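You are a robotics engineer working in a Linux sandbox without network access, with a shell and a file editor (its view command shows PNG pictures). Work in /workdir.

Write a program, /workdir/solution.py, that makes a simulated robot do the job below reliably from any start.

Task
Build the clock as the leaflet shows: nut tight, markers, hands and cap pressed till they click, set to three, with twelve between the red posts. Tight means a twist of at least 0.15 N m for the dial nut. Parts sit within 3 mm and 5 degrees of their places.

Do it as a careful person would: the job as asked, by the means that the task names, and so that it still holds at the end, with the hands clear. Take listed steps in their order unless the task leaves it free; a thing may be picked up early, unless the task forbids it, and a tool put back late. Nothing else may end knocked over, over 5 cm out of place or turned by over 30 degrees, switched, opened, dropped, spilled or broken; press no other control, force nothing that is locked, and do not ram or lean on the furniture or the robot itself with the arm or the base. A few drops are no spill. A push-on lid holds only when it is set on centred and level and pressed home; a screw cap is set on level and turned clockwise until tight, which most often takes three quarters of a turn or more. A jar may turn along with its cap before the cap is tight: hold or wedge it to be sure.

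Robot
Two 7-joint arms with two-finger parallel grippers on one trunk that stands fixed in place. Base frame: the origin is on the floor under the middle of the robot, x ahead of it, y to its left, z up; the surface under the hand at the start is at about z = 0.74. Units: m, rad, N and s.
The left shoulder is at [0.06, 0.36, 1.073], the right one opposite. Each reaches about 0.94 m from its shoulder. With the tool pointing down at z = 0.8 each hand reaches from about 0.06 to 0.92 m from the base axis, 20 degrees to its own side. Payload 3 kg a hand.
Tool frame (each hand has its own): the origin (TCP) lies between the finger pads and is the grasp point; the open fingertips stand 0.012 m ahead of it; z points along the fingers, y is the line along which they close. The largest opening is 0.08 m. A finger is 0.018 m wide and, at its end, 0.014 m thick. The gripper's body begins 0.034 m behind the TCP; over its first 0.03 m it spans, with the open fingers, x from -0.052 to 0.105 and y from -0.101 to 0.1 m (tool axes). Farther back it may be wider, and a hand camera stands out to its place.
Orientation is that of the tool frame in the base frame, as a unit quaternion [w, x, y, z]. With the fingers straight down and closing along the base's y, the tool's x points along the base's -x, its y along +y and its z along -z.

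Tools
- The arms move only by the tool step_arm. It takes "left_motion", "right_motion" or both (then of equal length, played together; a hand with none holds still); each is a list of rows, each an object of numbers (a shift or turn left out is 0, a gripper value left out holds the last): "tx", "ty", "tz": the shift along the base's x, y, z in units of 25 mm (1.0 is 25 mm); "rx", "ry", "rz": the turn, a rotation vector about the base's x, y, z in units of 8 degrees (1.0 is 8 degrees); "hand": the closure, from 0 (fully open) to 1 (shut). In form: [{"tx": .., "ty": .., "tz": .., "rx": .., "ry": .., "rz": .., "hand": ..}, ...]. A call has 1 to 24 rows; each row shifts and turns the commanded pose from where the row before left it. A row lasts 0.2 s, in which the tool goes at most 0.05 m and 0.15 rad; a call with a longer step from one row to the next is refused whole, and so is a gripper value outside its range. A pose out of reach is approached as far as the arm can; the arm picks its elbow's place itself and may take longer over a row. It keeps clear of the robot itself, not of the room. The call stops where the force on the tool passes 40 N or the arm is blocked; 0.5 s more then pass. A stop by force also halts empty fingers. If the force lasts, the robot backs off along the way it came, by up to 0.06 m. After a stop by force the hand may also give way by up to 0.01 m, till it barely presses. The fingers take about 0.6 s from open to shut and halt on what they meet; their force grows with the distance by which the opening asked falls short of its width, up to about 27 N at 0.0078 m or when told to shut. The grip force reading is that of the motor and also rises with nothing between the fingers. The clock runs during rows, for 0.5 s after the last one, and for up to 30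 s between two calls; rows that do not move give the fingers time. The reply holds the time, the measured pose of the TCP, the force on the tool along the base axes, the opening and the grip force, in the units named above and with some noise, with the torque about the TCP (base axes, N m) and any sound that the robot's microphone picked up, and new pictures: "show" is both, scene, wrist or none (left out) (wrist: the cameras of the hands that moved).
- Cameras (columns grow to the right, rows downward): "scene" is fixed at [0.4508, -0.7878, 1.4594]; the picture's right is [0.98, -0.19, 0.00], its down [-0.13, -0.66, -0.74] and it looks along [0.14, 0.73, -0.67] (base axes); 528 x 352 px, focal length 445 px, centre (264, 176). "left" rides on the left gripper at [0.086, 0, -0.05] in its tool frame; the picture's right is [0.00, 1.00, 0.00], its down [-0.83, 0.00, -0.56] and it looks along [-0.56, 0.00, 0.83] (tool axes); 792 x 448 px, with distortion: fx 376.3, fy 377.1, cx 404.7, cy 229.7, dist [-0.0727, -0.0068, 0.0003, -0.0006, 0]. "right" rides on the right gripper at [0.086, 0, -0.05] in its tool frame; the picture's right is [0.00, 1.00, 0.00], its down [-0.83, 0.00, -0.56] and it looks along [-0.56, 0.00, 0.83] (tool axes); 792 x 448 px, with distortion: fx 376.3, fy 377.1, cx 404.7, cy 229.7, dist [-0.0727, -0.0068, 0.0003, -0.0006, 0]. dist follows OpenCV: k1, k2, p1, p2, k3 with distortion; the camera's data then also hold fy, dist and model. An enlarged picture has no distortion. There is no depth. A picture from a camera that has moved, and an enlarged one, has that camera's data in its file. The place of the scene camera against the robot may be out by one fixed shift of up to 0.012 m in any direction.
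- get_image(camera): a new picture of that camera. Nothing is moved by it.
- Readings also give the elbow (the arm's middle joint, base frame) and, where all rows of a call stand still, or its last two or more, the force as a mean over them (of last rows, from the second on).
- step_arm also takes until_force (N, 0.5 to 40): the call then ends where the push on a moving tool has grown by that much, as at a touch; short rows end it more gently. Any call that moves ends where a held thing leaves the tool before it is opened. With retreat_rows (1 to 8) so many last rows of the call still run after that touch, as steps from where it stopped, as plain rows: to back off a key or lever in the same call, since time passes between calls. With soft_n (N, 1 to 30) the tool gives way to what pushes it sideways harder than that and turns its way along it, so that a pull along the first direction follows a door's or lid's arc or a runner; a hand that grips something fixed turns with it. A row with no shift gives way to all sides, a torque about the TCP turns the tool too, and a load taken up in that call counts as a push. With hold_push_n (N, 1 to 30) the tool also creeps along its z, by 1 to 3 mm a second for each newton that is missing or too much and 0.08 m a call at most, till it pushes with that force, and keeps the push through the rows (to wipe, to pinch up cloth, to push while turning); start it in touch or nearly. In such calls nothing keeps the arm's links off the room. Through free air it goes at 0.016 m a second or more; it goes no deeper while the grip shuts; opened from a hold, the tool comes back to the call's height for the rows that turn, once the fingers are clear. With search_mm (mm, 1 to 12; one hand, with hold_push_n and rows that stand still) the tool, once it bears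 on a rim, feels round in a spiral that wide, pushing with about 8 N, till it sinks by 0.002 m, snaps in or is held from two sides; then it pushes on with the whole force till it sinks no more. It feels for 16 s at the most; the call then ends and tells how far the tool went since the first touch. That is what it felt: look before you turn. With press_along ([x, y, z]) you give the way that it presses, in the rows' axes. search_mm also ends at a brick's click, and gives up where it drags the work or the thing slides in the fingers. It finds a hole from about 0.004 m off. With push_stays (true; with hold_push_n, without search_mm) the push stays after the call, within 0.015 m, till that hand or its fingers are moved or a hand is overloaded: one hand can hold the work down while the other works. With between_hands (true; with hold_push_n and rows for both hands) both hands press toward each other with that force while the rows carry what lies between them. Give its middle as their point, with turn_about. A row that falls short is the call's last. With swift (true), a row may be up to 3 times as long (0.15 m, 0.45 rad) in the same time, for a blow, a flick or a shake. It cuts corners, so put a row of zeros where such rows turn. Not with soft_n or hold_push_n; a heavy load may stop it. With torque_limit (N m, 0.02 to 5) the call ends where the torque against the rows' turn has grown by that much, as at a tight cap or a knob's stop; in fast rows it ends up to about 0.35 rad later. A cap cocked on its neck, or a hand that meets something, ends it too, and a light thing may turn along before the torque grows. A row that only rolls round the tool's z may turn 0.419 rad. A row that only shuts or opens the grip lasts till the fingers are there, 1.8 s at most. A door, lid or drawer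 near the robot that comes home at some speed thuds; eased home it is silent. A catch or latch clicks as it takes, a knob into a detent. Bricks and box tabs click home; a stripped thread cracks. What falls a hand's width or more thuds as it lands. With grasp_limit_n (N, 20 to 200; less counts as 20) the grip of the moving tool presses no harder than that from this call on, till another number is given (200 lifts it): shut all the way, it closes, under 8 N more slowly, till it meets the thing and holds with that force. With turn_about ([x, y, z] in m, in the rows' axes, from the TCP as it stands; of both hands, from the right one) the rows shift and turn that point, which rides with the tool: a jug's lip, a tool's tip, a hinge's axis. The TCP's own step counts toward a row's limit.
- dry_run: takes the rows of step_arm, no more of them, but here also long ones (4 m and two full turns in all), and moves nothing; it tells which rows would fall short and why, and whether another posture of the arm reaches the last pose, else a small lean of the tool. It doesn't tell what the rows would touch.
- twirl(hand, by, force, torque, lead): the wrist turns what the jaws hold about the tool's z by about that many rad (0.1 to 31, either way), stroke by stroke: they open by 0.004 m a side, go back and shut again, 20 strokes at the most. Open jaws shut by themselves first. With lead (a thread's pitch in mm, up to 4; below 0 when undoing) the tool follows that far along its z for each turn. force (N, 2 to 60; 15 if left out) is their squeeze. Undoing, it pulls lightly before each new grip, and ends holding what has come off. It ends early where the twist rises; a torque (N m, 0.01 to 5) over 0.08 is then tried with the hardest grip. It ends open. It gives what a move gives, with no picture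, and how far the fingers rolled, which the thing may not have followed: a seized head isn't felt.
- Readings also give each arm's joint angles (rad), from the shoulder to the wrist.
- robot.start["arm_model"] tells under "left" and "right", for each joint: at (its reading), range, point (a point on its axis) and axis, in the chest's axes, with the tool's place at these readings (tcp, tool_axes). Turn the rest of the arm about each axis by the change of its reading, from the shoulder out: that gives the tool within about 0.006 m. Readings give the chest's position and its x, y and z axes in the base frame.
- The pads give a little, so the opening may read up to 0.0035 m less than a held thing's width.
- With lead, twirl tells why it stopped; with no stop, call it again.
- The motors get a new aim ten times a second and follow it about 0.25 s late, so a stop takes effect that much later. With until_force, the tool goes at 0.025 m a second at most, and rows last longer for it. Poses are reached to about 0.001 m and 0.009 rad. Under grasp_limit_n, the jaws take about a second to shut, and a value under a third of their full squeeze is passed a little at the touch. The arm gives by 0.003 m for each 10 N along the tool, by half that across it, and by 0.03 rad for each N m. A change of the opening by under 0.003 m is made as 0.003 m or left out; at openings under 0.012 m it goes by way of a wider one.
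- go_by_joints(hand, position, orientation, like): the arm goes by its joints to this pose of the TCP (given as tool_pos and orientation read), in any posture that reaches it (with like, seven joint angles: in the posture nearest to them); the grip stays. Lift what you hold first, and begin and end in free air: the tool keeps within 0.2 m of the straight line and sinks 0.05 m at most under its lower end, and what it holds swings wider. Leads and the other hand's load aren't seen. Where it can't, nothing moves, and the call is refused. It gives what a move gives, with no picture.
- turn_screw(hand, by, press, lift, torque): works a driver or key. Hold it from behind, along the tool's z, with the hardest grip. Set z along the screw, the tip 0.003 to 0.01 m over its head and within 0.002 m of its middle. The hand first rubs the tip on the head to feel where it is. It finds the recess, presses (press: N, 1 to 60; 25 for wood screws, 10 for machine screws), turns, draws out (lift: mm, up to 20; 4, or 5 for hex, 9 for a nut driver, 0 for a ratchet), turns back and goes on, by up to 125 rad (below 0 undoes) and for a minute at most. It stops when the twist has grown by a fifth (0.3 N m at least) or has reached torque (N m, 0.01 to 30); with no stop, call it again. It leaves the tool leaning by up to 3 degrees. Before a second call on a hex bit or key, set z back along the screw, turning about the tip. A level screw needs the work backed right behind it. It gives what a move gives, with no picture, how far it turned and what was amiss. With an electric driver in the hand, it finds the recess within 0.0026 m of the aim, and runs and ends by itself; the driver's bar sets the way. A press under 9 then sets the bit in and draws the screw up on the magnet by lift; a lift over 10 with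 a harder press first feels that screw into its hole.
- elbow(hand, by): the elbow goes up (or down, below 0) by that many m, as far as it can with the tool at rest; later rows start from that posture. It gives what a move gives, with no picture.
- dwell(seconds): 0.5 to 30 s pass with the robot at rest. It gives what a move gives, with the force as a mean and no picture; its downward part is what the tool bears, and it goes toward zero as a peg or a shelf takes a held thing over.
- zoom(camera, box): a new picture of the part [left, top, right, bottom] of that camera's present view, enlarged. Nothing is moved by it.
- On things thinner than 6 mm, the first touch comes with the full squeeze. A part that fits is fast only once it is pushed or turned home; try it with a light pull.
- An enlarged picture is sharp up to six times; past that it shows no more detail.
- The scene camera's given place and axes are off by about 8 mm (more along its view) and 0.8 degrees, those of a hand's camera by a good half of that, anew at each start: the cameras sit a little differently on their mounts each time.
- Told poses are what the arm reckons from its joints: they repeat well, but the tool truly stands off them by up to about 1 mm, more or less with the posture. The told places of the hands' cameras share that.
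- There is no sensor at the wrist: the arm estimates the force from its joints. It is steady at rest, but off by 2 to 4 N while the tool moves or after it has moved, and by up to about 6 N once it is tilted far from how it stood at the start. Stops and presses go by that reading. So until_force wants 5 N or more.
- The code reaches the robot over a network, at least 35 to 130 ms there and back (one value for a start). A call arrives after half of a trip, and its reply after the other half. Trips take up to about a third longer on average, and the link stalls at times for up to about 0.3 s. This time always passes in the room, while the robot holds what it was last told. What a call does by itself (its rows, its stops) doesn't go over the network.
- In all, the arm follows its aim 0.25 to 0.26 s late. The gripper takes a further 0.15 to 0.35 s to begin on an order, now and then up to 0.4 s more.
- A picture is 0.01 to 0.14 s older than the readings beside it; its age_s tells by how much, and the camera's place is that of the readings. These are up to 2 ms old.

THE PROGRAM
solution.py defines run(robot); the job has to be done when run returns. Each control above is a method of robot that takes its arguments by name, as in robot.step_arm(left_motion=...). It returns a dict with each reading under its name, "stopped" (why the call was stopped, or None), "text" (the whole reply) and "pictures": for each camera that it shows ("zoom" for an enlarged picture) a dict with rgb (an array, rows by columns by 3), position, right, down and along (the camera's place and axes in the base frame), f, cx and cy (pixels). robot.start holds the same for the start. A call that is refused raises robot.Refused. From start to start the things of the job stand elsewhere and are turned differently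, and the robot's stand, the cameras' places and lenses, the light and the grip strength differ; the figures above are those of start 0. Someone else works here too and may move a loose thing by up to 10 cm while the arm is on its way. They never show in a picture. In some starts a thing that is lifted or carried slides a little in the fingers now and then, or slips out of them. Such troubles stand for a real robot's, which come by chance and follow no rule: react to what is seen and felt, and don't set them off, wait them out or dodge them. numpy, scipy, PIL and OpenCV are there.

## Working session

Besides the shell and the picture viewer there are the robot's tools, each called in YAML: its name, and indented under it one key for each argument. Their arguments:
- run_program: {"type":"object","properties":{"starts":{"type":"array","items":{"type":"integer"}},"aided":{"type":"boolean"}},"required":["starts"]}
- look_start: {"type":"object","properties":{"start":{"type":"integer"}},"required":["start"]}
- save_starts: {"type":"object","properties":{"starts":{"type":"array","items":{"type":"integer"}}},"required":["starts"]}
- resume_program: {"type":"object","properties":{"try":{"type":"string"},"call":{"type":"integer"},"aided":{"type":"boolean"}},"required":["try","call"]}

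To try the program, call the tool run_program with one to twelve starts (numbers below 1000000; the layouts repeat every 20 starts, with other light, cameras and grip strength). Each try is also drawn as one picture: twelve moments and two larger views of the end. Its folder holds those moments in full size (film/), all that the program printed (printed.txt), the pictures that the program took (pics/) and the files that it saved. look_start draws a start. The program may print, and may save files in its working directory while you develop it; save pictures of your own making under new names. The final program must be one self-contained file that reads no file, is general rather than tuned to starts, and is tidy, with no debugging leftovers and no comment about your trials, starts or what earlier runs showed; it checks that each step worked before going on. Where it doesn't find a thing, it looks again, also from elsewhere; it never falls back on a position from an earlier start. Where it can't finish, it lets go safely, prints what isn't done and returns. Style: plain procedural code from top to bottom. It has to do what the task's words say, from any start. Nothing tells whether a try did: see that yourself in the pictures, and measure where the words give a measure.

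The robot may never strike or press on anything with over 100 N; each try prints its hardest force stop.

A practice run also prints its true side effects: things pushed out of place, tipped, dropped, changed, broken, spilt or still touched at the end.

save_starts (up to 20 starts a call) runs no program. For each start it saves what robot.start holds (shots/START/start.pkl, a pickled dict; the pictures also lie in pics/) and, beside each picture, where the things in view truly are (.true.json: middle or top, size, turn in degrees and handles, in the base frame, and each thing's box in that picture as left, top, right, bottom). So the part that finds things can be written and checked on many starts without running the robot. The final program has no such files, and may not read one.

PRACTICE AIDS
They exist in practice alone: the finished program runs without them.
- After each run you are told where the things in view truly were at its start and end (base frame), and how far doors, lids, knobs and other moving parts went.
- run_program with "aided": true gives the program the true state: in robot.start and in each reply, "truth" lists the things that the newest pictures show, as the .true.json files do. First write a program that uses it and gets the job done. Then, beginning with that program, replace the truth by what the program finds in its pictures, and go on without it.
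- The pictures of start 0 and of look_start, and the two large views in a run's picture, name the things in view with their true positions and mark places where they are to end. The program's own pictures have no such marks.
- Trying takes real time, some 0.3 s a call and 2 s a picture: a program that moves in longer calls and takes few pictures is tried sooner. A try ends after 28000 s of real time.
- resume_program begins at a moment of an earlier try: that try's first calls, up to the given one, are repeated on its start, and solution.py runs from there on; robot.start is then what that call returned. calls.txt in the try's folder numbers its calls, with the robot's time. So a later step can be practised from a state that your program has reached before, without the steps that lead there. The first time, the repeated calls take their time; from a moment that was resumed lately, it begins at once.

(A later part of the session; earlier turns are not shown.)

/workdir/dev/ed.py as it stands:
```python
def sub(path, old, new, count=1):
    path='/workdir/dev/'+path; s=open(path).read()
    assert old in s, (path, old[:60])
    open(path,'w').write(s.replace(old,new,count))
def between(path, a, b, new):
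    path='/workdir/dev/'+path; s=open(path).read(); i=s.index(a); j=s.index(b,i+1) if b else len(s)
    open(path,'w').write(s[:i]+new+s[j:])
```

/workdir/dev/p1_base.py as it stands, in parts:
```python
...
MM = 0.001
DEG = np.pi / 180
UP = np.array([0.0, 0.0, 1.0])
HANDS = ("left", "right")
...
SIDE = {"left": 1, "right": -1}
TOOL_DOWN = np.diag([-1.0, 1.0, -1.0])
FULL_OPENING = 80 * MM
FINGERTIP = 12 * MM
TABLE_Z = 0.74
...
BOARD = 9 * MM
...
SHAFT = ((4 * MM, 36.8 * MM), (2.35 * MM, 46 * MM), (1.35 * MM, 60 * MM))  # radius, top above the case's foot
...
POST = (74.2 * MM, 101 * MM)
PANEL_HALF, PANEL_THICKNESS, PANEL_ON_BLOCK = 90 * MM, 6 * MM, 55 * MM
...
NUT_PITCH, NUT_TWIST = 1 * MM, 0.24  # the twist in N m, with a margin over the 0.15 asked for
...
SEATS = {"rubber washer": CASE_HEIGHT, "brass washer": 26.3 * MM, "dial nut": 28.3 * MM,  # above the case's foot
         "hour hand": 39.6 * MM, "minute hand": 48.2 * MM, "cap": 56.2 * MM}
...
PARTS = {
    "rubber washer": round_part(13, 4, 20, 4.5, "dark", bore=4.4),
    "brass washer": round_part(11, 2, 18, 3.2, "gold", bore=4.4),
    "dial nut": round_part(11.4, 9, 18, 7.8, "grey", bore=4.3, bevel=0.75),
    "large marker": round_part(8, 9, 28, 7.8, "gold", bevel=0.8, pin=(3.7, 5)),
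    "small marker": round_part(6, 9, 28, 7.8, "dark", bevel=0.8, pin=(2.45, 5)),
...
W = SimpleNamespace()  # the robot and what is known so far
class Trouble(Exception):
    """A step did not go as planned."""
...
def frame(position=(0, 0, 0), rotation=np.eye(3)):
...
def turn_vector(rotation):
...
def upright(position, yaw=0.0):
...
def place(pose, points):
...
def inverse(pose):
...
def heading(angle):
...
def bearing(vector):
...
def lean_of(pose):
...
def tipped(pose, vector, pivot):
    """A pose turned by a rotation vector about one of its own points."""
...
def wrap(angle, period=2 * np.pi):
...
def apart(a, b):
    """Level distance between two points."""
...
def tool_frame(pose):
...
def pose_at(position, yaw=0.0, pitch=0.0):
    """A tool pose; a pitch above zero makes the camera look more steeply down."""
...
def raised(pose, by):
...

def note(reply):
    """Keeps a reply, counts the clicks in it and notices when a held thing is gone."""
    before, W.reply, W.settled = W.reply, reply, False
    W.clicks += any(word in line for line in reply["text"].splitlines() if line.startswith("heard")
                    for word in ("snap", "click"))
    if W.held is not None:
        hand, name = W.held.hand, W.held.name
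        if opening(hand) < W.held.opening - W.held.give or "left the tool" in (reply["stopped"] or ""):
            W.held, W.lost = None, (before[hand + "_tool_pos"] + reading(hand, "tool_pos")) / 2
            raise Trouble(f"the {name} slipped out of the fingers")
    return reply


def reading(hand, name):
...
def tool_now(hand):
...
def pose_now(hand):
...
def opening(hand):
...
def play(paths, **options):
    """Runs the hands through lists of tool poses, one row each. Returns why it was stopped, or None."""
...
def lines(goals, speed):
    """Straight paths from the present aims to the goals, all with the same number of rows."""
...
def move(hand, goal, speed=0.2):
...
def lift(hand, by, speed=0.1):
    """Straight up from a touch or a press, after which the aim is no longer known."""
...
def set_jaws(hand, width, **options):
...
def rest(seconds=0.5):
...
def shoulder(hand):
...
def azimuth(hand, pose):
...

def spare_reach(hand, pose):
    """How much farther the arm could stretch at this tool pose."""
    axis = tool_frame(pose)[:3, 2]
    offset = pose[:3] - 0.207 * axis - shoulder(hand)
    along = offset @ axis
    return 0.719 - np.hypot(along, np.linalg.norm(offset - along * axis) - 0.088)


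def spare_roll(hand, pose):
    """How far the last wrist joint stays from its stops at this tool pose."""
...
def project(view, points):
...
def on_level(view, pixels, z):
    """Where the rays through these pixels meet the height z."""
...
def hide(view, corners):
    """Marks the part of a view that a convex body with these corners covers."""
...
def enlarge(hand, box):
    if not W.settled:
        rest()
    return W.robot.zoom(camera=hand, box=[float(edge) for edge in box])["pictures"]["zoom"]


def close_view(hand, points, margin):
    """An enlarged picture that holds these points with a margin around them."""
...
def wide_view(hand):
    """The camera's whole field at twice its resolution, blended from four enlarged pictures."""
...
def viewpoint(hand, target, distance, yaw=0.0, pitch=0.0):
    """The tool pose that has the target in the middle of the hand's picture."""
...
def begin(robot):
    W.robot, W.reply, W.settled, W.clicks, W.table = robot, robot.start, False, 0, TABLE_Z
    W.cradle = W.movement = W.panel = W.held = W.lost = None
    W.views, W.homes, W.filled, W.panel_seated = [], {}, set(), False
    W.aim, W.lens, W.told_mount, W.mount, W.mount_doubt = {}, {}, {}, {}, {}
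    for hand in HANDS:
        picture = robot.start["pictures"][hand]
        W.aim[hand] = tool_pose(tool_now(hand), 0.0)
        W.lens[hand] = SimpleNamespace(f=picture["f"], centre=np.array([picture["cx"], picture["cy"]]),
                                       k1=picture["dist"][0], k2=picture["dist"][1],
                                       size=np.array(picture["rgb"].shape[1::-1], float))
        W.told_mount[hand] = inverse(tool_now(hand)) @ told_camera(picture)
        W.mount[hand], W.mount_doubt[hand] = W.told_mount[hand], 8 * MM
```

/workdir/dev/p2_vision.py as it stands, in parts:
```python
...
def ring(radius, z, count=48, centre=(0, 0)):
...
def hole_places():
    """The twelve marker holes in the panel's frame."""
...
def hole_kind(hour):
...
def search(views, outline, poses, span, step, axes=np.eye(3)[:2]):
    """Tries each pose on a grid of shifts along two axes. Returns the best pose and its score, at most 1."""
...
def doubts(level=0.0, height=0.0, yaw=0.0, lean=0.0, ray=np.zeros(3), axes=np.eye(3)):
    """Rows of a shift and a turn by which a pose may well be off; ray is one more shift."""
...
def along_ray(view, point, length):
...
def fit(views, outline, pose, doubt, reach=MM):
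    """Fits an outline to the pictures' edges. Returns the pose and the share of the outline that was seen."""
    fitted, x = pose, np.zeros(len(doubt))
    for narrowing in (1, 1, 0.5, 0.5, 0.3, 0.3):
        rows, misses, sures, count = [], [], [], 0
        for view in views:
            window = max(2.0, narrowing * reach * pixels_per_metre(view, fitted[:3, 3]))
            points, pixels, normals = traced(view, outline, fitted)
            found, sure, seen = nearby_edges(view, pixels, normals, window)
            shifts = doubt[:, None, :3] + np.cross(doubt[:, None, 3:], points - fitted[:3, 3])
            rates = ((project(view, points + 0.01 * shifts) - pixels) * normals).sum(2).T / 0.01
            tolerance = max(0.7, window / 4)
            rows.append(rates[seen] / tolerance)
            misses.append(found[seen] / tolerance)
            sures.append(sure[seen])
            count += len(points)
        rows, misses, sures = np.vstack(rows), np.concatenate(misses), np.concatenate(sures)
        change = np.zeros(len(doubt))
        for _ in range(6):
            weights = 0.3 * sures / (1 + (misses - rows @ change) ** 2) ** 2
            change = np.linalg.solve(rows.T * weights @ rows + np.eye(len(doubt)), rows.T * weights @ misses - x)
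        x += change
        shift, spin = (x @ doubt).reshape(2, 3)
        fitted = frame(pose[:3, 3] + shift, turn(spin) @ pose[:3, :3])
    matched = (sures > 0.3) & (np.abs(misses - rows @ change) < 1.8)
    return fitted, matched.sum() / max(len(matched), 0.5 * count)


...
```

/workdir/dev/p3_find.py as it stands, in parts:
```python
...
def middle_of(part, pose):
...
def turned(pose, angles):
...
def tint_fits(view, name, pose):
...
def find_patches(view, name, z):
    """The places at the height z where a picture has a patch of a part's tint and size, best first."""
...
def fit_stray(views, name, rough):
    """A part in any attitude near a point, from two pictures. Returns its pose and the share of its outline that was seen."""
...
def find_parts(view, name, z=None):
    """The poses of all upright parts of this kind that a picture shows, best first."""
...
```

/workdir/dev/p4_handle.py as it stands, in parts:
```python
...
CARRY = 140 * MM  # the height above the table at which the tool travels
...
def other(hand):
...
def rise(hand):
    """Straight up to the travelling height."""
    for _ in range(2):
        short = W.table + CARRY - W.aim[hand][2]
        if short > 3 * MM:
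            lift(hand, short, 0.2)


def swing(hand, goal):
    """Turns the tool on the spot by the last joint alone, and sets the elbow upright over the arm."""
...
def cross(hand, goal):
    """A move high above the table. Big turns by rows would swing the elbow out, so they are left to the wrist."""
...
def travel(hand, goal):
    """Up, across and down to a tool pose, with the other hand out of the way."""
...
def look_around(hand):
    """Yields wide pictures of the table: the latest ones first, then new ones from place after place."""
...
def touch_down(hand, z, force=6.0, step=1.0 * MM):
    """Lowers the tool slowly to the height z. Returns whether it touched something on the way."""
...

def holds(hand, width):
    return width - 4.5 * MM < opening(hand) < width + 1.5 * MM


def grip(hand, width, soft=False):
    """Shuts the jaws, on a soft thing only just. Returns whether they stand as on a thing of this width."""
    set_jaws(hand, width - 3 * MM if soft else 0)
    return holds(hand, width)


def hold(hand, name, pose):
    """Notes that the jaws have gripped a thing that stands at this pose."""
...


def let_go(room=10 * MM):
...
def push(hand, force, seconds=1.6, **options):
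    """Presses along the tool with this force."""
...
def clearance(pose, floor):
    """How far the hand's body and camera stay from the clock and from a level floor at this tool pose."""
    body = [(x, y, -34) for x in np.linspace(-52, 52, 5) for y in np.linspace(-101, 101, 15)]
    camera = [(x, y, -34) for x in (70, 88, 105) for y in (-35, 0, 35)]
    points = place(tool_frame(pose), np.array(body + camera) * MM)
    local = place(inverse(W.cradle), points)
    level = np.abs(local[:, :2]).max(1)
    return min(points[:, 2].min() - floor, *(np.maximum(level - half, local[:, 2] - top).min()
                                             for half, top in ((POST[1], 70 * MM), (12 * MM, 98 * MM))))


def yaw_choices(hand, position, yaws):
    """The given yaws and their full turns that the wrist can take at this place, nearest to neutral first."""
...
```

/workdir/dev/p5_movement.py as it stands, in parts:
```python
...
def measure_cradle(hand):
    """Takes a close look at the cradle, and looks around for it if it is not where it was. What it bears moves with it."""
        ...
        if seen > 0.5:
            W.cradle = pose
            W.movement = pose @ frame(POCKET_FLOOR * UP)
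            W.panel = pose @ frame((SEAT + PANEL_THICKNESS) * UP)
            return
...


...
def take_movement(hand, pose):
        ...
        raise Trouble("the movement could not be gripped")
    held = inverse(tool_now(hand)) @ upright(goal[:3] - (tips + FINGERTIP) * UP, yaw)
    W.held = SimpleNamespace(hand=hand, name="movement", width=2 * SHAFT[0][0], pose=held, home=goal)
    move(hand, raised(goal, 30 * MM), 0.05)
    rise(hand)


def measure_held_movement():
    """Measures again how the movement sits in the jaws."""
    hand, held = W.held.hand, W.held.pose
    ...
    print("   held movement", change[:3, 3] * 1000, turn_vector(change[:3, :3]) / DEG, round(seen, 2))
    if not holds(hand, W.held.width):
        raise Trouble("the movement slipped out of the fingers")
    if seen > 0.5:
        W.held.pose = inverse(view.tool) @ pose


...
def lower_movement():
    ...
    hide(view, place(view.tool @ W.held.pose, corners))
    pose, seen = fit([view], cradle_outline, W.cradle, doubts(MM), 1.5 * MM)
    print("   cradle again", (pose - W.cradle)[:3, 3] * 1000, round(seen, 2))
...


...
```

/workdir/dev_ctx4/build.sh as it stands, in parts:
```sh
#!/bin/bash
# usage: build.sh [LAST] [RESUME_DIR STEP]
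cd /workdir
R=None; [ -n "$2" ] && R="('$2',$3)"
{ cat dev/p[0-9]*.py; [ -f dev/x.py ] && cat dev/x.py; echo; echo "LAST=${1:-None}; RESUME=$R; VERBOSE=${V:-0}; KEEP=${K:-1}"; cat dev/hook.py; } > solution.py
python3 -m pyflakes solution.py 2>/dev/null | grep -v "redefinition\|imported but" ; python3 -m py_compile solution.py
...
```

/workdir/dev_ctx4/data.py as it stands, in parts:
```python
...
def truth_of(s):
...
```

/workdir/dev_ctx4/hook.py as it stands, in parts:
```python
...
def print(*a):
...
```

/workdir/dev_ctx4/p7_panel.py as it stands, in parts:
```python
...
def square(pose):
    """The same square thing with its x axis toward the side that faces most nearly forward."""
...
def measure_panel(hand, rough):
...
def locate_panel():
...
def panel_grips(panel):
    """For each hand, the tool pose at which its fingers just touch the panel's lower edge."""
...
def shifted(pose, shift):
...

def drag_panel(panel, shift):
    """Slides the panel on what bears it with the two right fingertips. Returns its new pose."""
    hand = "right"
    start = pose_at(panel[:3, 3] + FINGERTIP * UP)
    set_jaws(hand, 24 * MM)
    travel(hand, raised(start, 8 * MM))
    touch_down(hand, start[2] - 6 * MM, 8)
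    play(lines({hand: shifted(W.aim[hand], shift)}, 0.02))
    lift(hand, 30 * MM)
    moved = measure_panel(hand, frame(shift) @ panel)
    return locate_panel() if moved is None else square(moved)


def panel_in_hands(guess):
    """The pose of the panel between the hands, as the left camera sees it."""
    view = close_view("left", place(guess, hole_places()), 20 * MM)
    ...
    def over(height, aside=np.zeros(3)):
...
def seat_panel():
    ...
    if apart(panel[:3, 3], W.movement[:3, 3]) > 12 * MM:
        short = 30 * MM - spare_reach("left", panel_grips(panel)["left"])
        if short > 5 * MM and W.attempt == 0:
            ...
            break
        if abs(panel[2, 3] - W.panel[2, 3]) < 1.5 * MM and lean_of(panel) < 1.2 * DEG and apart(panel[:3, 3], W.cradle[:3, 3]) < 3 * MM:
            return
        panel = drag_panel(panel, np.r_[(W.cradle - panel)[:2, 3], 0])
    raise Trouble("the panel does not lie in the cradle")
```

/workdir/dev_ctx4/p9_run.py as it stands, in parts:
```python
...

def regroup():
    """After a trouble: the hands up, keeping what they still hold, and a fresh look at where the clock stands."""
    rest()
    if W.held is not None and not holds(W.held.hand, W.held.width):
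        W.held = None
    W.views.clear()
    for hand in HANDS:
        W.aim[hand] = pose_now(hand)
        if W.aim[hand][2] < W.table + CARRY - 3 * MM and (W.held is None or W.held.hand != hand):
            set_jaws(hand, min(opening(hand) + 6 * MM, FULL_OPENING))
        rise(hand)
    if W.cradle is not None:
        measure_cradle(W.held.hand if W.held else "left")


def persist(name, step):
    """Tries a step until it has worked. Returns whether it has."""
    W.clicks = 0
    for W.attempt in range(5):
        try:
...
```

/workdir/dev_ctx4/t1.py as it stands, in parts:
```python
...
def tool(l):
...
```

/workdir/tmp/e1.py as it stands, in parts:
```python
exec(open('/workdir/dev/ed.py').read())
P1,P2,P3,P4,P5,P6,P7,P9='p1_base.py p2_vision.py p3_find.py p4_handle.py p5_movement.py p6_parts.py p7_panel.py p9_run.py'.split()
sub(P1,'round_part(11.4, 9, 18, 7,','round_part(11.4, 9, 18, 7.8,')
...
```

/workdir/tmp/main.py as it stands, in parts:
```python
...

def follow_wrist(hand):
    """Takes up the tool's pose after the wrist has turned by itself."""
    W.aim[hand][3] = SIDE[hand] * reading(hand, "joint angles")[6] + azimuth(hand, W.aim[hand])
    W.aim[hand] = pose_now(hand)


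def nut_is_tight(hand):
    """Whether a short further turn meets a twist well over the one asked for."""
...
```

```bash
cd /workdir; cat > dev/p6_parts.py <<'E'


# ---------------------------------------------------------------- finding and picking up the round parts

def part_size(part):
    return part.blade[-1][0] if len(part.blade) else part.radius


def part_doubts(part, level, height):
    return doubts(level, height, 3 * DEG if len(part.blade) else 0.0)


def part_corners(part, pose, margin=0.0):
    """Points round a part's body and round the end of its pin."""
    rings = [ring(part.radius + margin, z, 12) for z in (margin, -part.height - margin)]
    return place(pose, np.vstack(rings + [ring(part.pin_radius, -part.height - part.pin, 12)])[:, :3])


def hide_part(view, part, pose, margin=MM):
    hide(view, part_corners(part, pose, margin))
    if len(part.blade):
        hide(view, place(pose, [(x, side * (y + margin), -part.height) for x, y in [(0, 4 * MM), *part.blade] for side in (-1, 1)]))


def over_clock(point, half=PANEL_HALF):
    return np.abs(place(inverse(W.panel), point)[:2]).max() < half


def examine(hand, name, spot):
    """Looks from two sides for a part that lies in any way near a spot. Returns its pose, or None."""
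    part, views = PARTS[name], []
    inward = np.clip(bearing(W.cradle[:3, 3] - spot), -45 * DEG, 45 * DEG)
    for yaw in (inward - 45 * DEG, inward + 45 * DEG):
        pose = viewpoint(hand, spot, 0.2, yaw, 15 * DEG)
        hand = hand if spare_reach(hand, pose) > 0 or views else other(hand)
        travel(hand, viewpoint(hand, spot, 0.2, yaw, 15 * DEG))
        views.append(close_view(hand, spot, part_size(part) + 18 * MM))
    pose, seen = fit_stray(views, name, spot)
    tint = all(tint_fits(view, name, pose) for view in views)
    print("   stray", name, spot * 1000, middle_of(part, pose) * 1000, round(lean_of(pose) / DEG), round(bearing(-pose[:, 2]) / DEG), round(seen, 2), tint)
    return pose if seen > 0.7 and tint else None


def strays(hand, name, view, near):
    """Yields the poses of parts that have fallen or been moved, beginning with those nearest to a point."""
    part = PARTS[name]
    on_panel = W.panel[2, 3] + part.height / 2
    spots = [middle_of(part, pose) for pose in find_parts(view, name, on_panel + part.height / 2 + part.pin)]
    spots = [spot for spot in spots if over_clock(spot)]
    for spot in find_patches(view, name, W.table + BOARD + part.height):
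        higher = on_level(view, project(view, spot), on_panel)
        spots.append(higher if W.panel_seated and over_clock(higher) else spot)
    done = [(hole_point(hour), 11 * MM) for hour in W.filled]
    done += [(W.panel[:3, 3], 25 * MM)] * (name in ("large marker", "small marker", "minute hand"))
    for spot in sorted(spots, key=lambda spot: apart(spot, near))[:12 + len(done)]:
        if spot[0] < W.cradle[0, 3] + 135 * MM and all(apart(spot, point) > reach for point, reach in done + W.dismissed):
            W.dismissed.append((spot, 10 * MM))
            pose = examine(hand, name, spot)
            if pose is not None and all(apart(pose[:3, 3], point) > 4 * MM for point, _ in done):
                yield pose


def sightings(name, hand):
    """Yields rough poses of loose parts of this kind: near where one was lost or put, then as laid out, then anywhere."""
    spot, W.lost, W.dismissed, views = W.lost, None, [], []
    for yaw in (0, 45 * DEG, -45 * DEG) if spot is not None else ():
        pose = viewpoint(hand, np.r_[spot[:2], W.table + 30 * MM], 0.27, yaw, 22 * DEG)
        if spare_reach(hand, pose) > 0:
            travel(hand, pose)
            view = wide_view(hand)
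            yield from (pose for pose in strays(hand, name, view, spot))
    for view in look_around(hand):
        views.append(view)
        yield from sorted(find_parts(view, name), key=lambda pose: apart(pose[:3, 3], shoulder(hand)))
    for view in views:
        yield from strays(view.hand, name, view, W.cradle[:3, 3] if spot is None else spot)


def measure_part(hand, name, rough, yaw):
    """Comes down over an upright part, looking at it from two heights. Returns its pose, or None if it is not there."""
    part, pose, views = PARTS[name], rough, []
    outline = partial(round_outline, part)
    for height, span in ((max(W.table + CARRY - rough[2, 3], 80 * MM), 12 * MM), (FINGERTIP + 22 * MM, 6 * MM)):
        travel(hand, pose_at(pose[:3, 3] + height * UP, yaw))
        views.append(close_view(hand, place(pose, [(0, 0, 0), (part_size(part), 0, 0)]), part.radius + span + 4 * MM))
        pose = search(views[-1:], outline, [pose], span, 0.5 * MM)[0]
        doubt = part_doubts(part, MM, 0) + doubts(ray=along_ray(views[-1], pose[:3, 3], 3 * MM))
        pose, seen = fit(views[-1:], outline, pose, doubt)
        if seen < 0.5:
            print("   not there", name, pose[:3, 3] * 1000, round(seen, 2))
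            return None
    pose, seen = fit(views, outline, pose, part_doubts(part, 2 * MM, 3 * MM), 2 * MM)
    print("   part", name, pose[:3, 3] * 1000, round(seen, 2))
    return pose if seen > (0.7 if len(part.blade) else 0.6) and any(tint_fits(view, name, pose) for view in views) else None


def is_upright(part, pose):
    return lean_of(pose) < 9 * DEG or (part.bore and not len(part.blade) and lean_of(pose) > 171 * DEG)


def grip_pose(part, pose, yaw, pitch=0.0):
    """The tool pose for gripping a part. A lying one is taken at the pads' edge, so that its foot stands out."""
    if is_upright(part, pose) and not pitch:
        return pose_at(middle_of(part, pose) + (part.height / 2 + FINGERTIP - part.grip) * UP, yaw)
    goal = pose_at(np.zeros(3), yaw, pitch)
    axes, middle = tool_frame(goal)[:3, :3], middle_of(part, pose)
    x = -7 * MM * np.sign(pitch) if pitch else -5.5 * MM * (pose[:3, 2] @ axes[:, 0])
    above = middle[2] - part_corners(part, pose)[:, 2].min() - min(MM, part.height / 8)
    depth = (min(above, 8 * MM) - (9 * MM - abs(x)) * abs(np.sin(pitch))) / np.cos(pitch)
    goal[:3] = middle - axes @ [x, 0, FINGERTIP - depth]
    return goal


def finger_room(part, pose, yaw):
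    """How far the open fingers stay from the clock's side or, on top of it, from what is mounted there."""
    middle = middle_of(part, pose)
    fingers = [middle + side * (part.radius + 12 * MM) * heading(yaw + np.pi / 2) for side in (-1, 1)]
    if not over_clock(middle):
        return min(np.abs(place(inverse(W.cradle), finger)[:2]).max() for finger in fingers) - POST[1] - 9 * MM
    things = [(hole_point(hour), PARTS[hole_kind(hour)].radius) for hour in W.filled] + [(W.panel[:3, 3], 11 * MM)]
    return min(apart(finger, point) - radius - 11 * MM for finger in fingers for point, radius in things)


def plan_grip(hand, name, pose, pointing=None):
    """The best yaw and pitch of the tool for gripping a part, or None if the hand cannot get at it."""
    part, position, options = PARTS[name], pose[:3, 3], []
    floor = part_corners(part, pose)[:, 2].min()
    blade, lying = bearing(pose[:, 0]), 9 * DEG < lean_of(pose) < 171 * DEG
    best_yaw = blade if len(part.blade) else bearing(-pose[:, 2]) if lying else 0.0
    for yaw in yaw_choices(hand, position, best_yaw + np.arange(0, 360, 180 if len(part.blade) else 15) * DEG):
        cost = abs(yaw) + 20 * sum(np.cos(2 * (yaw - tried)) > 0.7 for point, tried in W.failed_grips if apart(point, position) < 8 * MM)
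        if lying and not len(part.blade):
            cost += {0: 0, 180: 5, 90: 9, 270: 9}.get(round((yaw - best_yaw) / DEG) % 360, 12)
        if pointing is not None and not yaw_choices(hand, W.cradle[:3, 3], [yaw + pointing - blade]):
            cost += 30
        for pitch in np.array([0, 15, -15, 30, 40]) * DEG:
            goal = grip_pose(part, pose, yaw, pitch)
            short = max(0, 4 * MM - clearance(goal, floor)) + max(0, -finger_room(part, pose, yaw))
            if spare_reach(hand, goal) > 5 * MM:
                options.append((cost + 5 * short / MM + 13 * bool(pitch) + abs(pitch), yaw, pitch))
    return min(options)[1:] if options else None


def take_part(hand, name, pose, goal):
    """Comes down on a part with open jaws, grips it and lifts it."""
    part = PARTS[name]
    move(hand, raised(goal, part.grip + 5 * MM), 0.1)
    touched = touch_down(hand, goal[2], step=2 * MM)
    if touched and part.height > 5 * MM:
        lift(hand, 0.7 * MM)
    if pose_now(hand)[2] < goal[2] + part.grip / 2:
        set_jaws(hand, 2 * part.radius - 3 * MM if name == "rubber washer" else 0)
    if not min(2 * part.radius, part.height + part.pin + 20 * MM * bool(part.bore)) - 3 * MM < opening(hand) < 2 * part.radius + 4 * MM:
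        W.failed_grips.append((pose[:3, 3], goal[3]))
        W.lost = pose[:3, 3]
        raise Trouble(f"the {name} could not be gripped")
    hold(hand, name, pose)
    W.held.pose[1, 3] -= middle_of(part, W.held.pose)[1]
    print("   grip", W.held.pose[:3, 3] * 1000, round(goal[3] / DEG), touched)
    move(hand, raised(W.aim[hand], 10 * MM), 0.025)
    rise(hand)


def set_down():
    """Stands the held part on a free spot, as upright as the wrist can manage, to be taken anew. Washers and hands go back
    where they were laid out. The others go on the panel's near edge, where the hand has room to lean far over."""
    hand, name, held = W.held.hand, W.held.name, W.held.pose
    part, pitch = PARTS[name], np.arctan2(held[0, 2], -held[2, 2])
    if W.panel_seated and part.height > 5 * MM and not len(part.blade):
        panel = square(W.panel)
        spot = place(panel, [-81 * MM, SIDE[hand] * 52 * MM, 0])
        pitch = 90 * DEG if abs(pitch) > 100 * DEG and abs(wrap(pitch - 140 * DEG)) < 90 * DEG else pitch * (pitch > -45 * DEG)
        yaw = bearing(panel[:, 0]) - SIDE[hand] * np.pi * (pitch > 20 * DEG)
    else:
        home = W.homes.get(name, upright(place(square(W.cradle), [-0.15, 0, part.height])))
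        spot, pitch = place(home, -part.height * UP), np.clip(pitch, -20 * DEG, 40 * DEG)
        yaws = bearing(home[:, 0]) + np.array([0, np.pi]) if len(part.blade) else np.arange(0, 360, 30) * DEG
        yaw = max(yaw_choices(hand, spot, yaws), key=lambda yaw: min(clearance(pose_at(spot + 10 * MM * UP, yaw, pitch), 0), 4 * MM))
    goal = pose_at(np.zeros(3), yaw, pitch)
    pose = tool_frame(goal) @ held
    goal[:3] = spot - np.r_[middle_of(part, pose)[:2], part_corners(part, pose)[:, 2].min()]
    above = np.r_[goal[:2], W.table + CARRY]
    travel(hand, pose_at(above, yaw))
    move(hand, pose_at(above, yaw, pitch))
    move(hand, raised(goal, 12 * MM), 0.1)
    touch_down(hand, goal[2] - 5 * MM, step=1.5 * MM)
    print("   set down", round(pitch / DEG), (pose_now(hand) - goal)[:3] * 1000)
    let_go()
    rise(hand)
    move(hand, pose_at(W.aim[hand][:3], yaw))
    W.lost = spot


def try_to_take(name, hand, pose, pointing):
    """Takes a sighted part. If it lies badly or out of this hand's reach, it is set down in a better way instead."""
    part = PARTS[name]
    taker = hand if plan_grip(hand, name, pose, pointing) else other(hand)
    plan = plan_grip(taker, name, pose, pointing)
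    if plan is None:
        return
    yaw, pitch = plan
    set_jaws(taker, 2 * part.radius + 10 * MM)
    direct = is_upright(part, pose) and not pitch
    if direct:
        rough = upright(middle_of(part, pose) + part.height / 2 * UP, bearing(pose[:, 0]))
        pose = measure_part(taker, name, rough, yaw)
        if pose is None:
            return
        yaw += wrap(bearing(pose[:, 0]) - bearing(rough[:, 0]))
        if not over_clock(pose[:3, 3], POST[1]):
            W.homes.setdefault(name, pose)
    else:
        print("   plan", taker, round(yaw / DEG), round(pitch / DEG))
        above = np.r_[grip_pose(part, pose, yaw, pitch)[:2], W.table + CARRY]
        travel(taker, pose_at(above, yaw))
        move(taker, pose_at(above, yaw, pitch))
    take_part(taker, name, pose, grip_pose(part, pose, yaw, pitch))
    if abs(W.held.pose[1, 2]) > 0.2 and not len(part.blade):
        W.held.pose = inverse(tool_now(taker)) @ frame(middle_of(part, tool_now(taker) @ W.held.pose) + part.height / 2 * UP)
    if taker != hand or not direct:
        set_down()


def fetch(name, hand, pointing=None):
    """Gets a part of this kind upright into the hand, unless it is still there from an earlier attempt."""
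    if W.held is not None and W.held.spoiled:
        set_down()
    missing = []
    for _ in range(8):
        for pose in sightings(name, hand) if W.held is None else ():
            if all(apart(pose[:3, 3], point) > 5 * MM for point in missing):
                for view in W.views:
                    hide_part(view, PARTS[name], pose, 4 * MM)
                try_to_take(name, hand, pose, pointing)
                if W.held is None and W.lost is None:
                    missing.append(pose[:3, 3])
                    W.views.clear()
                break
        else:
            break
    if W.held is None:
        raise Trouble(f"the {name} was not found")


def measure_held(view):
    """Measures again how the part sits in the jaws, in which it may have slid, and masks it in the picture."""
    part, held = PARTS[W.held.name], W.held.pose
    outline, axes, pivot = partial(round_outline, part), view.tool[:3, :3], -part.height / 2 * UP
    poses = [tipped(view.tool @ held, angle * DEG * axes[:, 1], pivot) for angle in range(-28, 29, 4)]
    pose = search([view], outline, poses, 8 * MM, 0.4 * MM, [axes[:, 2], np.zeros(3)])[0]
    doubt = np.diag([0.8 * MM, 0.4 * MM, 2 * MM, 0, 6 * DEG, 3 * DEG * bool(len(part.blade))]) @ np.kron(np.eye(2), axes.T)
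    pose, seen = fit([view], outline, pose, doubt, 0.7 * MM)
    again = inverse(view.tool) @ pose
    shift, spin = middle_of(part, again) - middle_of(part, held), turn_vector(again[:3, :3] @ held[:3, :3].T)
    if np.hypot(shift[0], shift[2]) < 1.6 * MM and abs(spin[1]) < 9 * DEG:
        doubt = doubts(2 * MM, 0.1 * MM, 3 * DEG * bool(len(part.blade)), axes=axes)
        pose, seen = fit([view], outline, view.tool @ held, doubt, MM)
        again = inverse(view.tool) @ pose
        again[0, 3] = (again[0, 3] + held[0, 3]) / 2
        print("   held", (again - held)[:3, 3] * 1000, round(seen, 2))
    else:
        print("   SLID", shift * 1000, spin / DEG, round(seen, 2))
    if seen < 0.3:
        W.held.spoiled = True
        raise Trouble(f"the {W.held.name} is not to be made out in the fingers")
    W.held.pose = again
    hide_part(view, part, pose)


def tool_with(position, yaw):
    """The tool pose at this yaw that has the held part upright, with the middle of its foot at a position."""
    pose = pose_at(np.zeros(3), yaw)
    axis = (tool_frame(pose) @ W.held.pose)[:3, 2]
    pose[4:] = np.cross(axis, UP)[:2] / np.sinc(np.arccos(np.clip(axis[2], -1, 1)) / np.pi)
    pose[:3] = position - place(tool_frame(pose) @ W.held.pose, [0, 0, -PARTS[W.held.name].height])
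    return pose


def held_point():
    return place(tool_now(W.held.hand), W.held.pose[:3, 3])
E
cat > dev/p6b_mount.py <<'E'


# ---------------------------------------------------------------- keeping track of the clock, whose cradle is loose

def shaft_point(height):
    return place(W.movement, [0, 0, height])


def hole_point(hour):
    return place(W.panel, hole_places()[hour])


def seat_point(name):
    """Where the middle of a part's foot belongs."""
    return hole_point(W.hour) if PARTS[name].pin else shaft_point(SEATS[name])


def hand_for(point, preferred="left"):
    if W.held is not None:
        return W.held.hand
    return preferred if spare_reach(preferred, pose_at(point + 14 * MM * UP)) > 15 * MM else other(preferred)


def follow_clock(pose, former):
    """Moves all that is known of the clock on the table as one of its parts was seen to have moved."""
    change = upright(np.r_[pose[:2, 3], 0], bearing(pose[:, 0])) @ inverse(upright(np.r_[former[:2, 3], 0], bearing(former[:, 0])))
    W.cradle, W.movement, W.panel = change @ W.cradle, change @ W.movement, change @ W.panel


def measure_dial(view):
    pose = search([view], dial_outline, turned(W.panel, np.arange(-3, 4) * DEG), 8 * MM, 0.7 * MM)[0]
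    pose, seen = fit([view], dial_outline, pose, doubts(2 * MM, MM, DEG))
    print("   dial", (pose - W.panel)[:3, 3] * 1000, round(seen, 2))
    if seen < 0.5:
        raise Trouble("the panel is not where it was")
    follow_clock(pose, W.panel)
    W.panel = pose


def measure_shaft(views, covered):
    outline = partial(shaft_outline, above=covered)
    pose = search(views, outline, [W.movement], 5 * MM, 0.4 * MM)[0]
    pose, seen = fit(views, outline, pose, doubts(MM, 0.3 * MM), 0.6 * MM)
    print("   shaft", (pose - W.movement)[:3, 3] * 1000, round(seen, 2))
    if seen < 0.45:
        raise Trouble("the shaft is not where it was")
    follow_clock(pose, W.movement)


def part_at(hand, name, pointing=None, higher=0.0):
    """Looks whether a part stands on its seat or a few millimetres above it. Returns the pose of its foot, or None."""
    part = PARTS[name]
    outline = partial(round_outline, part)
    for yaw in (0, -60 * DEG):
        travel(hand, pose_at(seat_point(name) + (60 * MM + higher) * UP, yaw))
        if W.panel_seated:
            measure_dial(close_view(hand, seat_point(name), 85 * MM))
        foot = seat_point(name) + higher * UP
        tip = place(upright(foot, pointing or 0.0), [part_size(part), 0, 0])
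        view = close_view(hand, [foot, foot + 30 * MM * UP, tip], part.radius + 10 * MM)
        if SEATS.get(name, 1) < SEATS["minute hand"]:
            measure_shaft([view], SEATS[name] + higher + part.height + 2 * MM)
        foot = seat_point(name) + higher * UP
        poses = [upright(foot + (part.height + up) * UP, pointing or 0.0) for up in np.arange(-1.5 * MM, 5 * MM, 0.4 * MM)]
        pose = search([view], outline, poses, 1.2 * MM, 0.4 * MM, [heading(yaw + np.pi / 2), np.zeros(3)])[0]
        if len(part.blade):
            pose = search([view], outline, turned(pose, np.arange(-180, 180) * DEG), 0, 0.4 * MM)[0]
        pose, seen = fit([view], outline, pose, part_doubts(part, 0.3 * MM, MM), 0.7 * MM)
        print("   sits", (pose[:3, 3] - foot - part.height * UP) * 1000, round(wrap(bearing(pose[:, 0]) - (pointing or 0)) / DEG, 1), round(seen, 2))
        if seen > 0.45 and tint_fits(view, name, pose):
            return pose @ frame(-part.height * UP)
    return None


def already_there(hand, name, pointing=None):
    """Whether an earlier attempt has left the part in its place."""
    there = W.attempt > 0 and W.held is None and part_at(hand, name, pointing) is not None
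    W.lost = None if there else W.lost
    return there


# ---------------------------------------------------------------- putting parts on the shaft

def blade_yaw(pointing):
    """The tool's yaw over the clock at which the held hand points this way."""
    hand = W.held.hand
    yaw = pointing - bearing((TOOL_DOWN @ W.held.pose[:3, :3])[:, 0])
    choices = [wrap(yaw) + turns * 2 * np.pi for turns in (-1, 0, 1)]
    return max(choices, key=lambda choice: spare_roll(hand, pose_at(W.movement[:3, 3], choice)))


def over_shaft(seat, pointing=None):
    """Brings the held part just over the shaft's tip, measuring both. Returns the tool pose that has it on its seat."""
    hand, part, views = W.held.hand, PARTS[W.held.name], []
    yaw = 0.0 if pointing is None else blade_yaw(pointing)
    aside = max((yaw - 50 * DEG, yaw + 50 * DEG), key=lambda look: spare_roll(hand, pose_at(W.movement[:3, 3], look)))
    for look in (aside, yaw):
        beside = 13 * MM * bool(len(part.blade)) * heading(look + np.pi / 2)
        (move if views else travel)(hand, tool_with(shaft_point(SHAFT[-1][1]) + 12 * MM * UP + beside, look))
        tip = place(tool_now(hand) @ W.held.pose, [part_size(part), 0, -part.height])
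        views.append(close_view(hand, [shaft_point(seat), held_point(), tip], part.radius + 7 * MM))
        measure_held(views[-1])
    measure_shaft(views, seat)
    yaw = 0.0 if pointing is None else blade_yaw(pointing)
    move(hand, tool_with(shaft_point(SHAFT[-1][1] + 2.5 * MM), yaw), 0.05)
    return tool_with(shaft_point(seat), yaw)


def slide_on(hand, goal, slack):
    """Lowers the held part to within some slack of its seat, feeling for the opening where it bears on a rim."""
    for _ in range(3):
        touch_down(hand, goal[2] - 2.5 * MM, step=1.5 * MM)
        print("   down", (pose_now(hand) - goal)[:3] * 1000)
        if pose_now(hand)[2] < goal[2] + slack:
            return
        push(hand, 8, search_mm=2.5)
        print("   searched", (pose_now(hand) - goal)[:3] * 1000)
        if pose_now(hand)[2] < goal[2] + slack:
            return
        if apart(pose_now(hand), goal) > 4 * MM:
            break
    rise(hand)
    measure_held(close_view(hand, held_point(), 25 * MM))
    W.held.spoiled = W.attempt % 2 == 1
    raise Trouble(f"the {W.held.name} does not go on")


def press_with_fingers(hand, name, force):
    """Presses on a part's top with the fingertips, which stand to both sides of the shaft if it goes through."""
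    part = PARTS[name]
    pose = pose_at(seat_point(name) + (part.height + FINGERTIP) * UP)
    set_jaws(hand, 6 * MM if len(part.blade) else 3 * part.bore)
    travel(hand, raised(pose, 8 * MM))
    touch_down(hand, pose[2] - 3 * MM)
    push(hand, force)
    print("   top press", (pose_now(hand) - pose)[:3] * 1000, W.clicks)
    lift(hand, 30 * MM)


def fit_washer(name):
    hand = hand_for(shaft_point(SHAFT[-1][1]))
    if not already_there(hand, name):
        fetch(name, hand)
        slide_on(hand, over_shaft(SEATS[name]), 4 * MM)
        let_go()
    for _ in range(2):
        pose = part_at(hand, name)
        if pose is not None and pose[2, 3] < seat_point(name)[2] + 2.5 * MM:
            return
        press_with_fingers(hand, name, 6)
    W.lost = seat_point(name)
    raise Trouble(f"the {name} does not lie flat in its place")


def nut_is_tight(hand):
    """Whether a short further turn meets a twist well over the one asked for."""
    width = 2 * PARTS["dial nut"].radius
    if spare_roll(hand, W.aim[hand] - np.r_[0, 0, 0, 30 * DEG, 0, 0]) < 0:
        move(hand, W.aim[hand] + np.r_[0, 0, 0, 45 * DEG, 0, 0])
    gripped, start = grip(hand, width), W.aim[hand].copy()
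    stopped = play({hand: [start - np.r_[0, 0, 0, angle, 0, 0] for angle in np.arange(3, 16, 3) * DEG]}, torque_limit=NUT_TWIST)
    print("   twist", round((pose_now(hand) - start)[3] / DEG, 1), bool(stopped))
    set_jaws(hand, width + 10 * MM)
    return gripped and stopped is not None and "torque" in stopped


def tighten_nut():
    hand, name = hand_for(shaft_point(SHAFT[-1][1])), "dial nut"
    part = PARTS[name]
    pose = (part_at(hand, name, higher=4 * MM) if W.attempt and W.held is None else None)
    pose = part_at(hand, name) if pose is None and W.attempt and W.held is None else pose
    if pose is None:
        fetch(name, hand)
        slide_on(hand, over_shaft(SEATS[name]), 8.2 * MM)
        slid, W.held = W.held.pose[2, 3] > FINGERTIP - part.grip + 2 * MM, None
        if slid:
            set_jaws(hand, 2 * part.radius + 10 * MM)
            lift(hand, 30 * MM)
            pose = part_at(hand, name, higher=4 * MM)
    if pose is not None:
        set_jaws(hand, 2 * part.radius + 10 * MM)
        move(hand, grip_pose(part, frame(part.height * UP) @ pose, W.aim[hand][3]), 0.03)
    W.lost = None
    for _ in range(6):
        stopped = note(W.robot.twirl(hand=hand, by=31, force=15, torque=NUT_TWIST, lead=NUT_PITCH / MM))["stopped"]
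        follow_wrist(hand)
        if stopped and nut_is_tight(hand):
            break
    else:
        raise Trouble("the dial nut does not come tight")
    lift(hand, 30 * MM)
    pose = part_at(hand, name)
    if pose is None or pose[2, 3] > seat_point(name)[2] + 2 * MM:
        raise Trouble("the dial nut is not down on its washer")


def click_home(hand, name, pointing=None):
    """Presses the held part home, and then with the fingertips if no click was heard."""
    if W.held is not None:
        push(hand, 20)
        print("   pushed", W.clicks)
        let_go()
    for force in (28, 34):
        if W.clicks:
            return
        if part_at(hand, name, pointing) is None:
            W.lost = seat_point(name)
            raise Trouble(f"the {name} is not in its place")
        press_with_fingers(hand, name, force)
    if not W.clicks:
        raise Trouble(f"the {name} does not click")


def pointing_to(hour):
    return bearing(W.cradle[:, 0]) - hour * np.pi / 6


def set_hand(hand, name, hour):
    """Checks where a mounted hand points, and turns it by its hub if it is off. Returns whether it was right."""
    part = PARTS[name]
    for attempt in range(4):
        pose = part_at(hand, name, pointing_to(hour))
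        if pose is None:
            break
        error = wrap(pointing_to(hour) - bearing(pose[:, 0]))
        if abs(error) < 2.5 * DEG:
            return attempt == 0
        yaws = yaw_choices(hand, pose[:3, 3], bearing(pose[:, 0]) + np.array([0, np.pi]))
        yaw = max(yaws, key=lambda yaw: min(spare_roll(hand, pose_at(pose[:3, 3], yaw + by)) for by in (0, error)))
        goal = grip_pose(part, frame((part.height + MM) * UP) @ pose, yaw)
        set_jaws(hand, 2 * part.radius + 8 * MM)
        travel(hand, raised(goal, 30 * MM))
        touch_down(hand, goal[2], step=3 * MM)
        grip(hand, 2 * part.radius)
        play(lines({hand: W.aim[hand] + np.r_[0, 0, 0, error, 0, 0]}, 0.03), torque_limit=0.25)
        set_jaws(hand, 2 * part.radius + 8 * MM)
        lift(hand, 30 * MM)
    raise Trouble(f"the {name} does not point as it should")


def fit_hand(name, preferred, hour):
    hand = hand_for(shaft_point(SHAFT[-1][1]), preferred)
    if not already_there(hand, name, pointing_to(hour)):
        fetch(name, hand, pointing_to(hour))
        slide_on(hand, over_shaft(SEATS[name], pointing_to(hour)), 3 * MM)
    click_home(hand, name, pointing_to(hour))
    set_hand(hand, name, hour)


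def fit_cap():
    hand, name = hand_for(shaft_point(SHAFT[-1][1])), "cap"
    if not already_there(hand, name):
        fetch(name, hand)
        slide_on(hand, over_shaft(SEATS[name]), 2.2 * MM)
    click_home(hand, name)


# ---------------------------------------------------------------- the markers

def over_hole(hour):
    """Brings the held marker just over its hole, measuring both. Returns the tool pose that has it on its seat."""
    hand, part = W.held.hand, PARTS[W.held.name]
    travel(hand, tool_with(hole_point(hour) + 60 * MM * UP, 0.0))
    view = close_view(hand, hole_point(hour), 70 * MM)
    hide_part(view, part, view.tool @ W.held.pose, 3 * MM)
    measure_dial(view)
    move(hand, tool_with(hole_point(hour) + (part.pin + 10 * MM) * UP, 0.0))
    view = close_view(hand, [hole_point(hour), held_point()], 14 * MM)
    measure_held(view)
    outline = partial(hole_outline, hole_kind(hour))
    hole = search([view], outline, [upright(hole_point(hour))], 2 * MM, 0.3 * MM)[0]
    hole, seen = fit([view], outline, hole, doubts(MM, 0.3 * MM), 0.6 * MM)
    print("   hole", hour, (hole[:3, 3] - hole_point(hour)) * 1000, round(seen, 2))
    middle = (hole[:3, 3] + hole_point(hour)) / 2 if seen > 0.45 else hole_point(hour)
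    move(hand, tool_with(middle + (part.pin + 2 * MM) * UP, 0.0), 0.03)
    return tool_with(middle, 0.0)


def set_marker(name):
    """Sets a marker into one of the empty holes of its size, the farthest first: those may need the right hand."""
    if W.attempt == 0:
        empty = [hour for hour in range(12) if hole_kind(hour) == name and hour not in W.filled]
        W.hour = max(empty, key=lambda hour: apart(hole_point(hour), shoulder("left")))
    hand = hand_for(hole_point(W.hour))
    if not already_there(hand, name):
        fetch(name, hand)
        slide_on(hand, over_hole(W.hour), 3.5 * MM)
    click_home(hand, name)
    W.filled.add(W.hour)
E
cat > tmp/e2.py <<'E'
exec(open('/workdir/dev/ed.py').read())
P1,P2,P3,P4,P5,P6,P7,P9='p1_base.py p2_vision.py p3_find.py p4_handle.py p5_movement.py p6_parts.py p7_panel.py p9_run.py'.split()
sub(P1,'W.views, W.homes, W.filled, W.panel_seated = [], {}, set(), False','W.views, W.failed_grips, W.homes, W.filled, W.panel_seated = [], [], {}, set(), False')
sub(P1,'def spare_reach','''def follow_wrist(hand):
    """Takes up the tool's pose after the arm has gone its own way."""
    W.aim[hand][3] = SIDE[hand] * reading(hand, "joint angles")[6] + azimuth(hand, W.aim[hand])
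    W.aim[hand] = pose_now(hand)


def spare_reach''')
between(P1,'def note(reply)','    if W.held is not None:','''def listen(reply):
    W.clicks += any(word in line for line in reply["text"].splitlines() if line.startswith("heard")
                    for word in ("snap", "click"))
    return reply


def note(reply):
    """Keeps a reply, and notices in it when a held thing is gone."""
    before, W.reply, W.settled = W.reply, listen(reply), False
''')
sub(P1,'return W.robot.zoom(camera=hand, box=[float(edge) for edge in box])["pictures"]','return listen(W.robot.zoom(camera=hand, box=[float(edge) for edge in box]))["pictures"]')
between(P4,'def grip(','def hold(','''def grip(hand, width):
    """Shuts the jaws. Returns whether they stand as on a thing of this width."""
    set_jaws(hand, 0)
    return width - 4.5 * MM < opening(hand) < width + 1.5 * MM


''')
between(P4,'def holds(','def grip(','')
between(P4,'    body = [(x, y, -34)','    points = place(tool_frame','''    body = [(x, y, -34) for x in (-33, -11, 11, 33) for y in np.linspace(-101, 101, 15)]
    camera = [(x, y, -34) for x in (-52, 52, 70, 88, 105) for y in (-40, -20, 0, 20, 40)]
''')
sub(P4,'((POST[1], 70 * MM), (12 * MM, 98 * MM))','((103 * MM, 64 * MM), (82 * MM, 70 * MM), (14 * MM, 98 * MM))')
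sub(P5,'''    held = inverse(tool_now(hand)) @ upright(goal[:3] - (tips + FINGERTIP) * UP, yaw)
    W.held = SimpleNamespace(hand=hand, name="movement", width=2 * SHAFT[0][0], pose=held, home=goal)
''','''    hold(hand, "movement", upright(goal[:3] - (tips + FINGERTIP) * UP, yaw))
''')
sub(P5,'''    if not holds(hand, W.held.width):
        raise Trouble("the movement slipped out of the fingers")
''','')
between(P5,'    pose, seen = fit([view], cradle_outline, W.cradle, doubts(MM)','    measure_held_movement()\n    goal','''    pose = search([view], cradle_outline, [W.cradle], 4 * MM, MM)[0]
    pose, seen = fit([view], cradle_outline, pose, doubts(MM, yaw=DEG), 1.5 * MM)
    print("   cradle again", (pose - W.cradle)[:3, 3] * 1000, round(seen, 2))
    if seen < 0.55 or apart(pose[:3, 3], W.cradle[:3, 3]) > 2 * MM:
        raise Trouble("the cradle is not where it was")
''')
sub(P5,'''                W.movement = pose
                return''','''                W.lost = None
                return''')
between(P7,'def drag_panel','def panel_in_hands','''def drag_panel(panel, shift):
    """Slides the panel on what bears it with the two right fingertips. Returns its new pose."""
    hand = "right"
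    start = pose_at(panel[:3, 3] + FINGERTIP * UP)
    set_jaws(hand, 24 * MM)
    travel(hand, raised(start, 8 * MM))
    touch_down(hand, start[2] - 6 * MM, 8)
    push(hand, 10, 1.0)
    play(lines({hand: shifted(W.aim[hand], shift)}, 0.02), hold_push_n=10)
    lift(hand, 40 * MM)
    moved = measure_panel(hand, frame(shift) @ panel)
    return locate_panel() if moved is None else square(moved)


''')
between(P7,'        short = 30 * MM','        try:','''        for _ in range(2):
            short = 22 * MM - spare_reach("left", panel_grips(panel)["left"])
            shift = min(0.75 * short, 42 * MM - W.dragged)
            if shift > 4 * MM:
                moved = drag_panel(panel, shift * panel[:3, :3] @ np.array([-1, 1, 0]))
                W.dragged, panel = W.dragged + np.abs(moved - panel)[:2, 3].max(), moved
''')
sub(P1,'W.clicks, W.table = robot, robot.start, False, 0, TABLE_Z','W.clicks, W.table, W.dragged = robot, robot.start, False, 0, TABLE_Z, 0.0')
sub(P7,'''< 3 * MM:
            return
''','''< 3 * MM:
            W.panel_seated = True
            return
''')
between(P9,'def regroup','def persist','''def regroup():
    """After a trouble: the hands up, keeping what they still hold, and a fresh look at where the clock stands."""
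    rest()
    W.views.clear()
    for hand in HANDS:
        follow_wrist(hand)
        if W.aim[hand][2] < W.table + CARRY - 3 * MM and (W.held is None or W.held.hand != hand):
            set_jaws(hand, min(opening(hand) + 6 * MM, FULL_OPENING))
        rise(hand)
        if np.abs(W.aim[hand][4:]).max() > 30 * DEG:
            move(hand, pose_at(W.aim[hand][:3], W.aim[hand][3]))
    if W.cradle is not None:
        measure_cradle(W.held.hand if W.held else hand_for(W.cradle[:3, 3] + 0.1 * UP))


''')
sub(P9,'range(5)','range(6)')
sub('build.sh','cat dev/p[0-9]*.py','cat $(ls dev/p[0-9]*.py | LC_ALL=C sort)')
E
python3 tmp/e2.py; ls dev/p[0-9]*.py | LC_ALL=C sort; dev/build.sh; python3 - <<'E'
exec(open('/workdir/dev/data.py').read())
for s in range(20):
    c=np.array(truth_of(s)['clock cradle'][0]['centre']); c[2]=.7745+.06
    print(s,round(1e3*spare_reach('left',pose_at(c+14*MM*UP))),end='; ')
E
```

```text
dev/p1_base.py
dev/p2_vision.py
dev/p3_find.py
dev/p4_handle.py
dev/p5_movement.py
dev/p6_parts.py
dev/p6b_mount.py
dev/p7_panel.py
dev/p9_run.py
0 42; 1 240; 2 125; 3 93; 4 91; 5 54; 6 155; 7 103; 8 83; 9 45; 10 148; 11 79; 12 92; 13 117; 14 136; 15 47; 16 182; 17 140; 18 134; 19 170; 
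```

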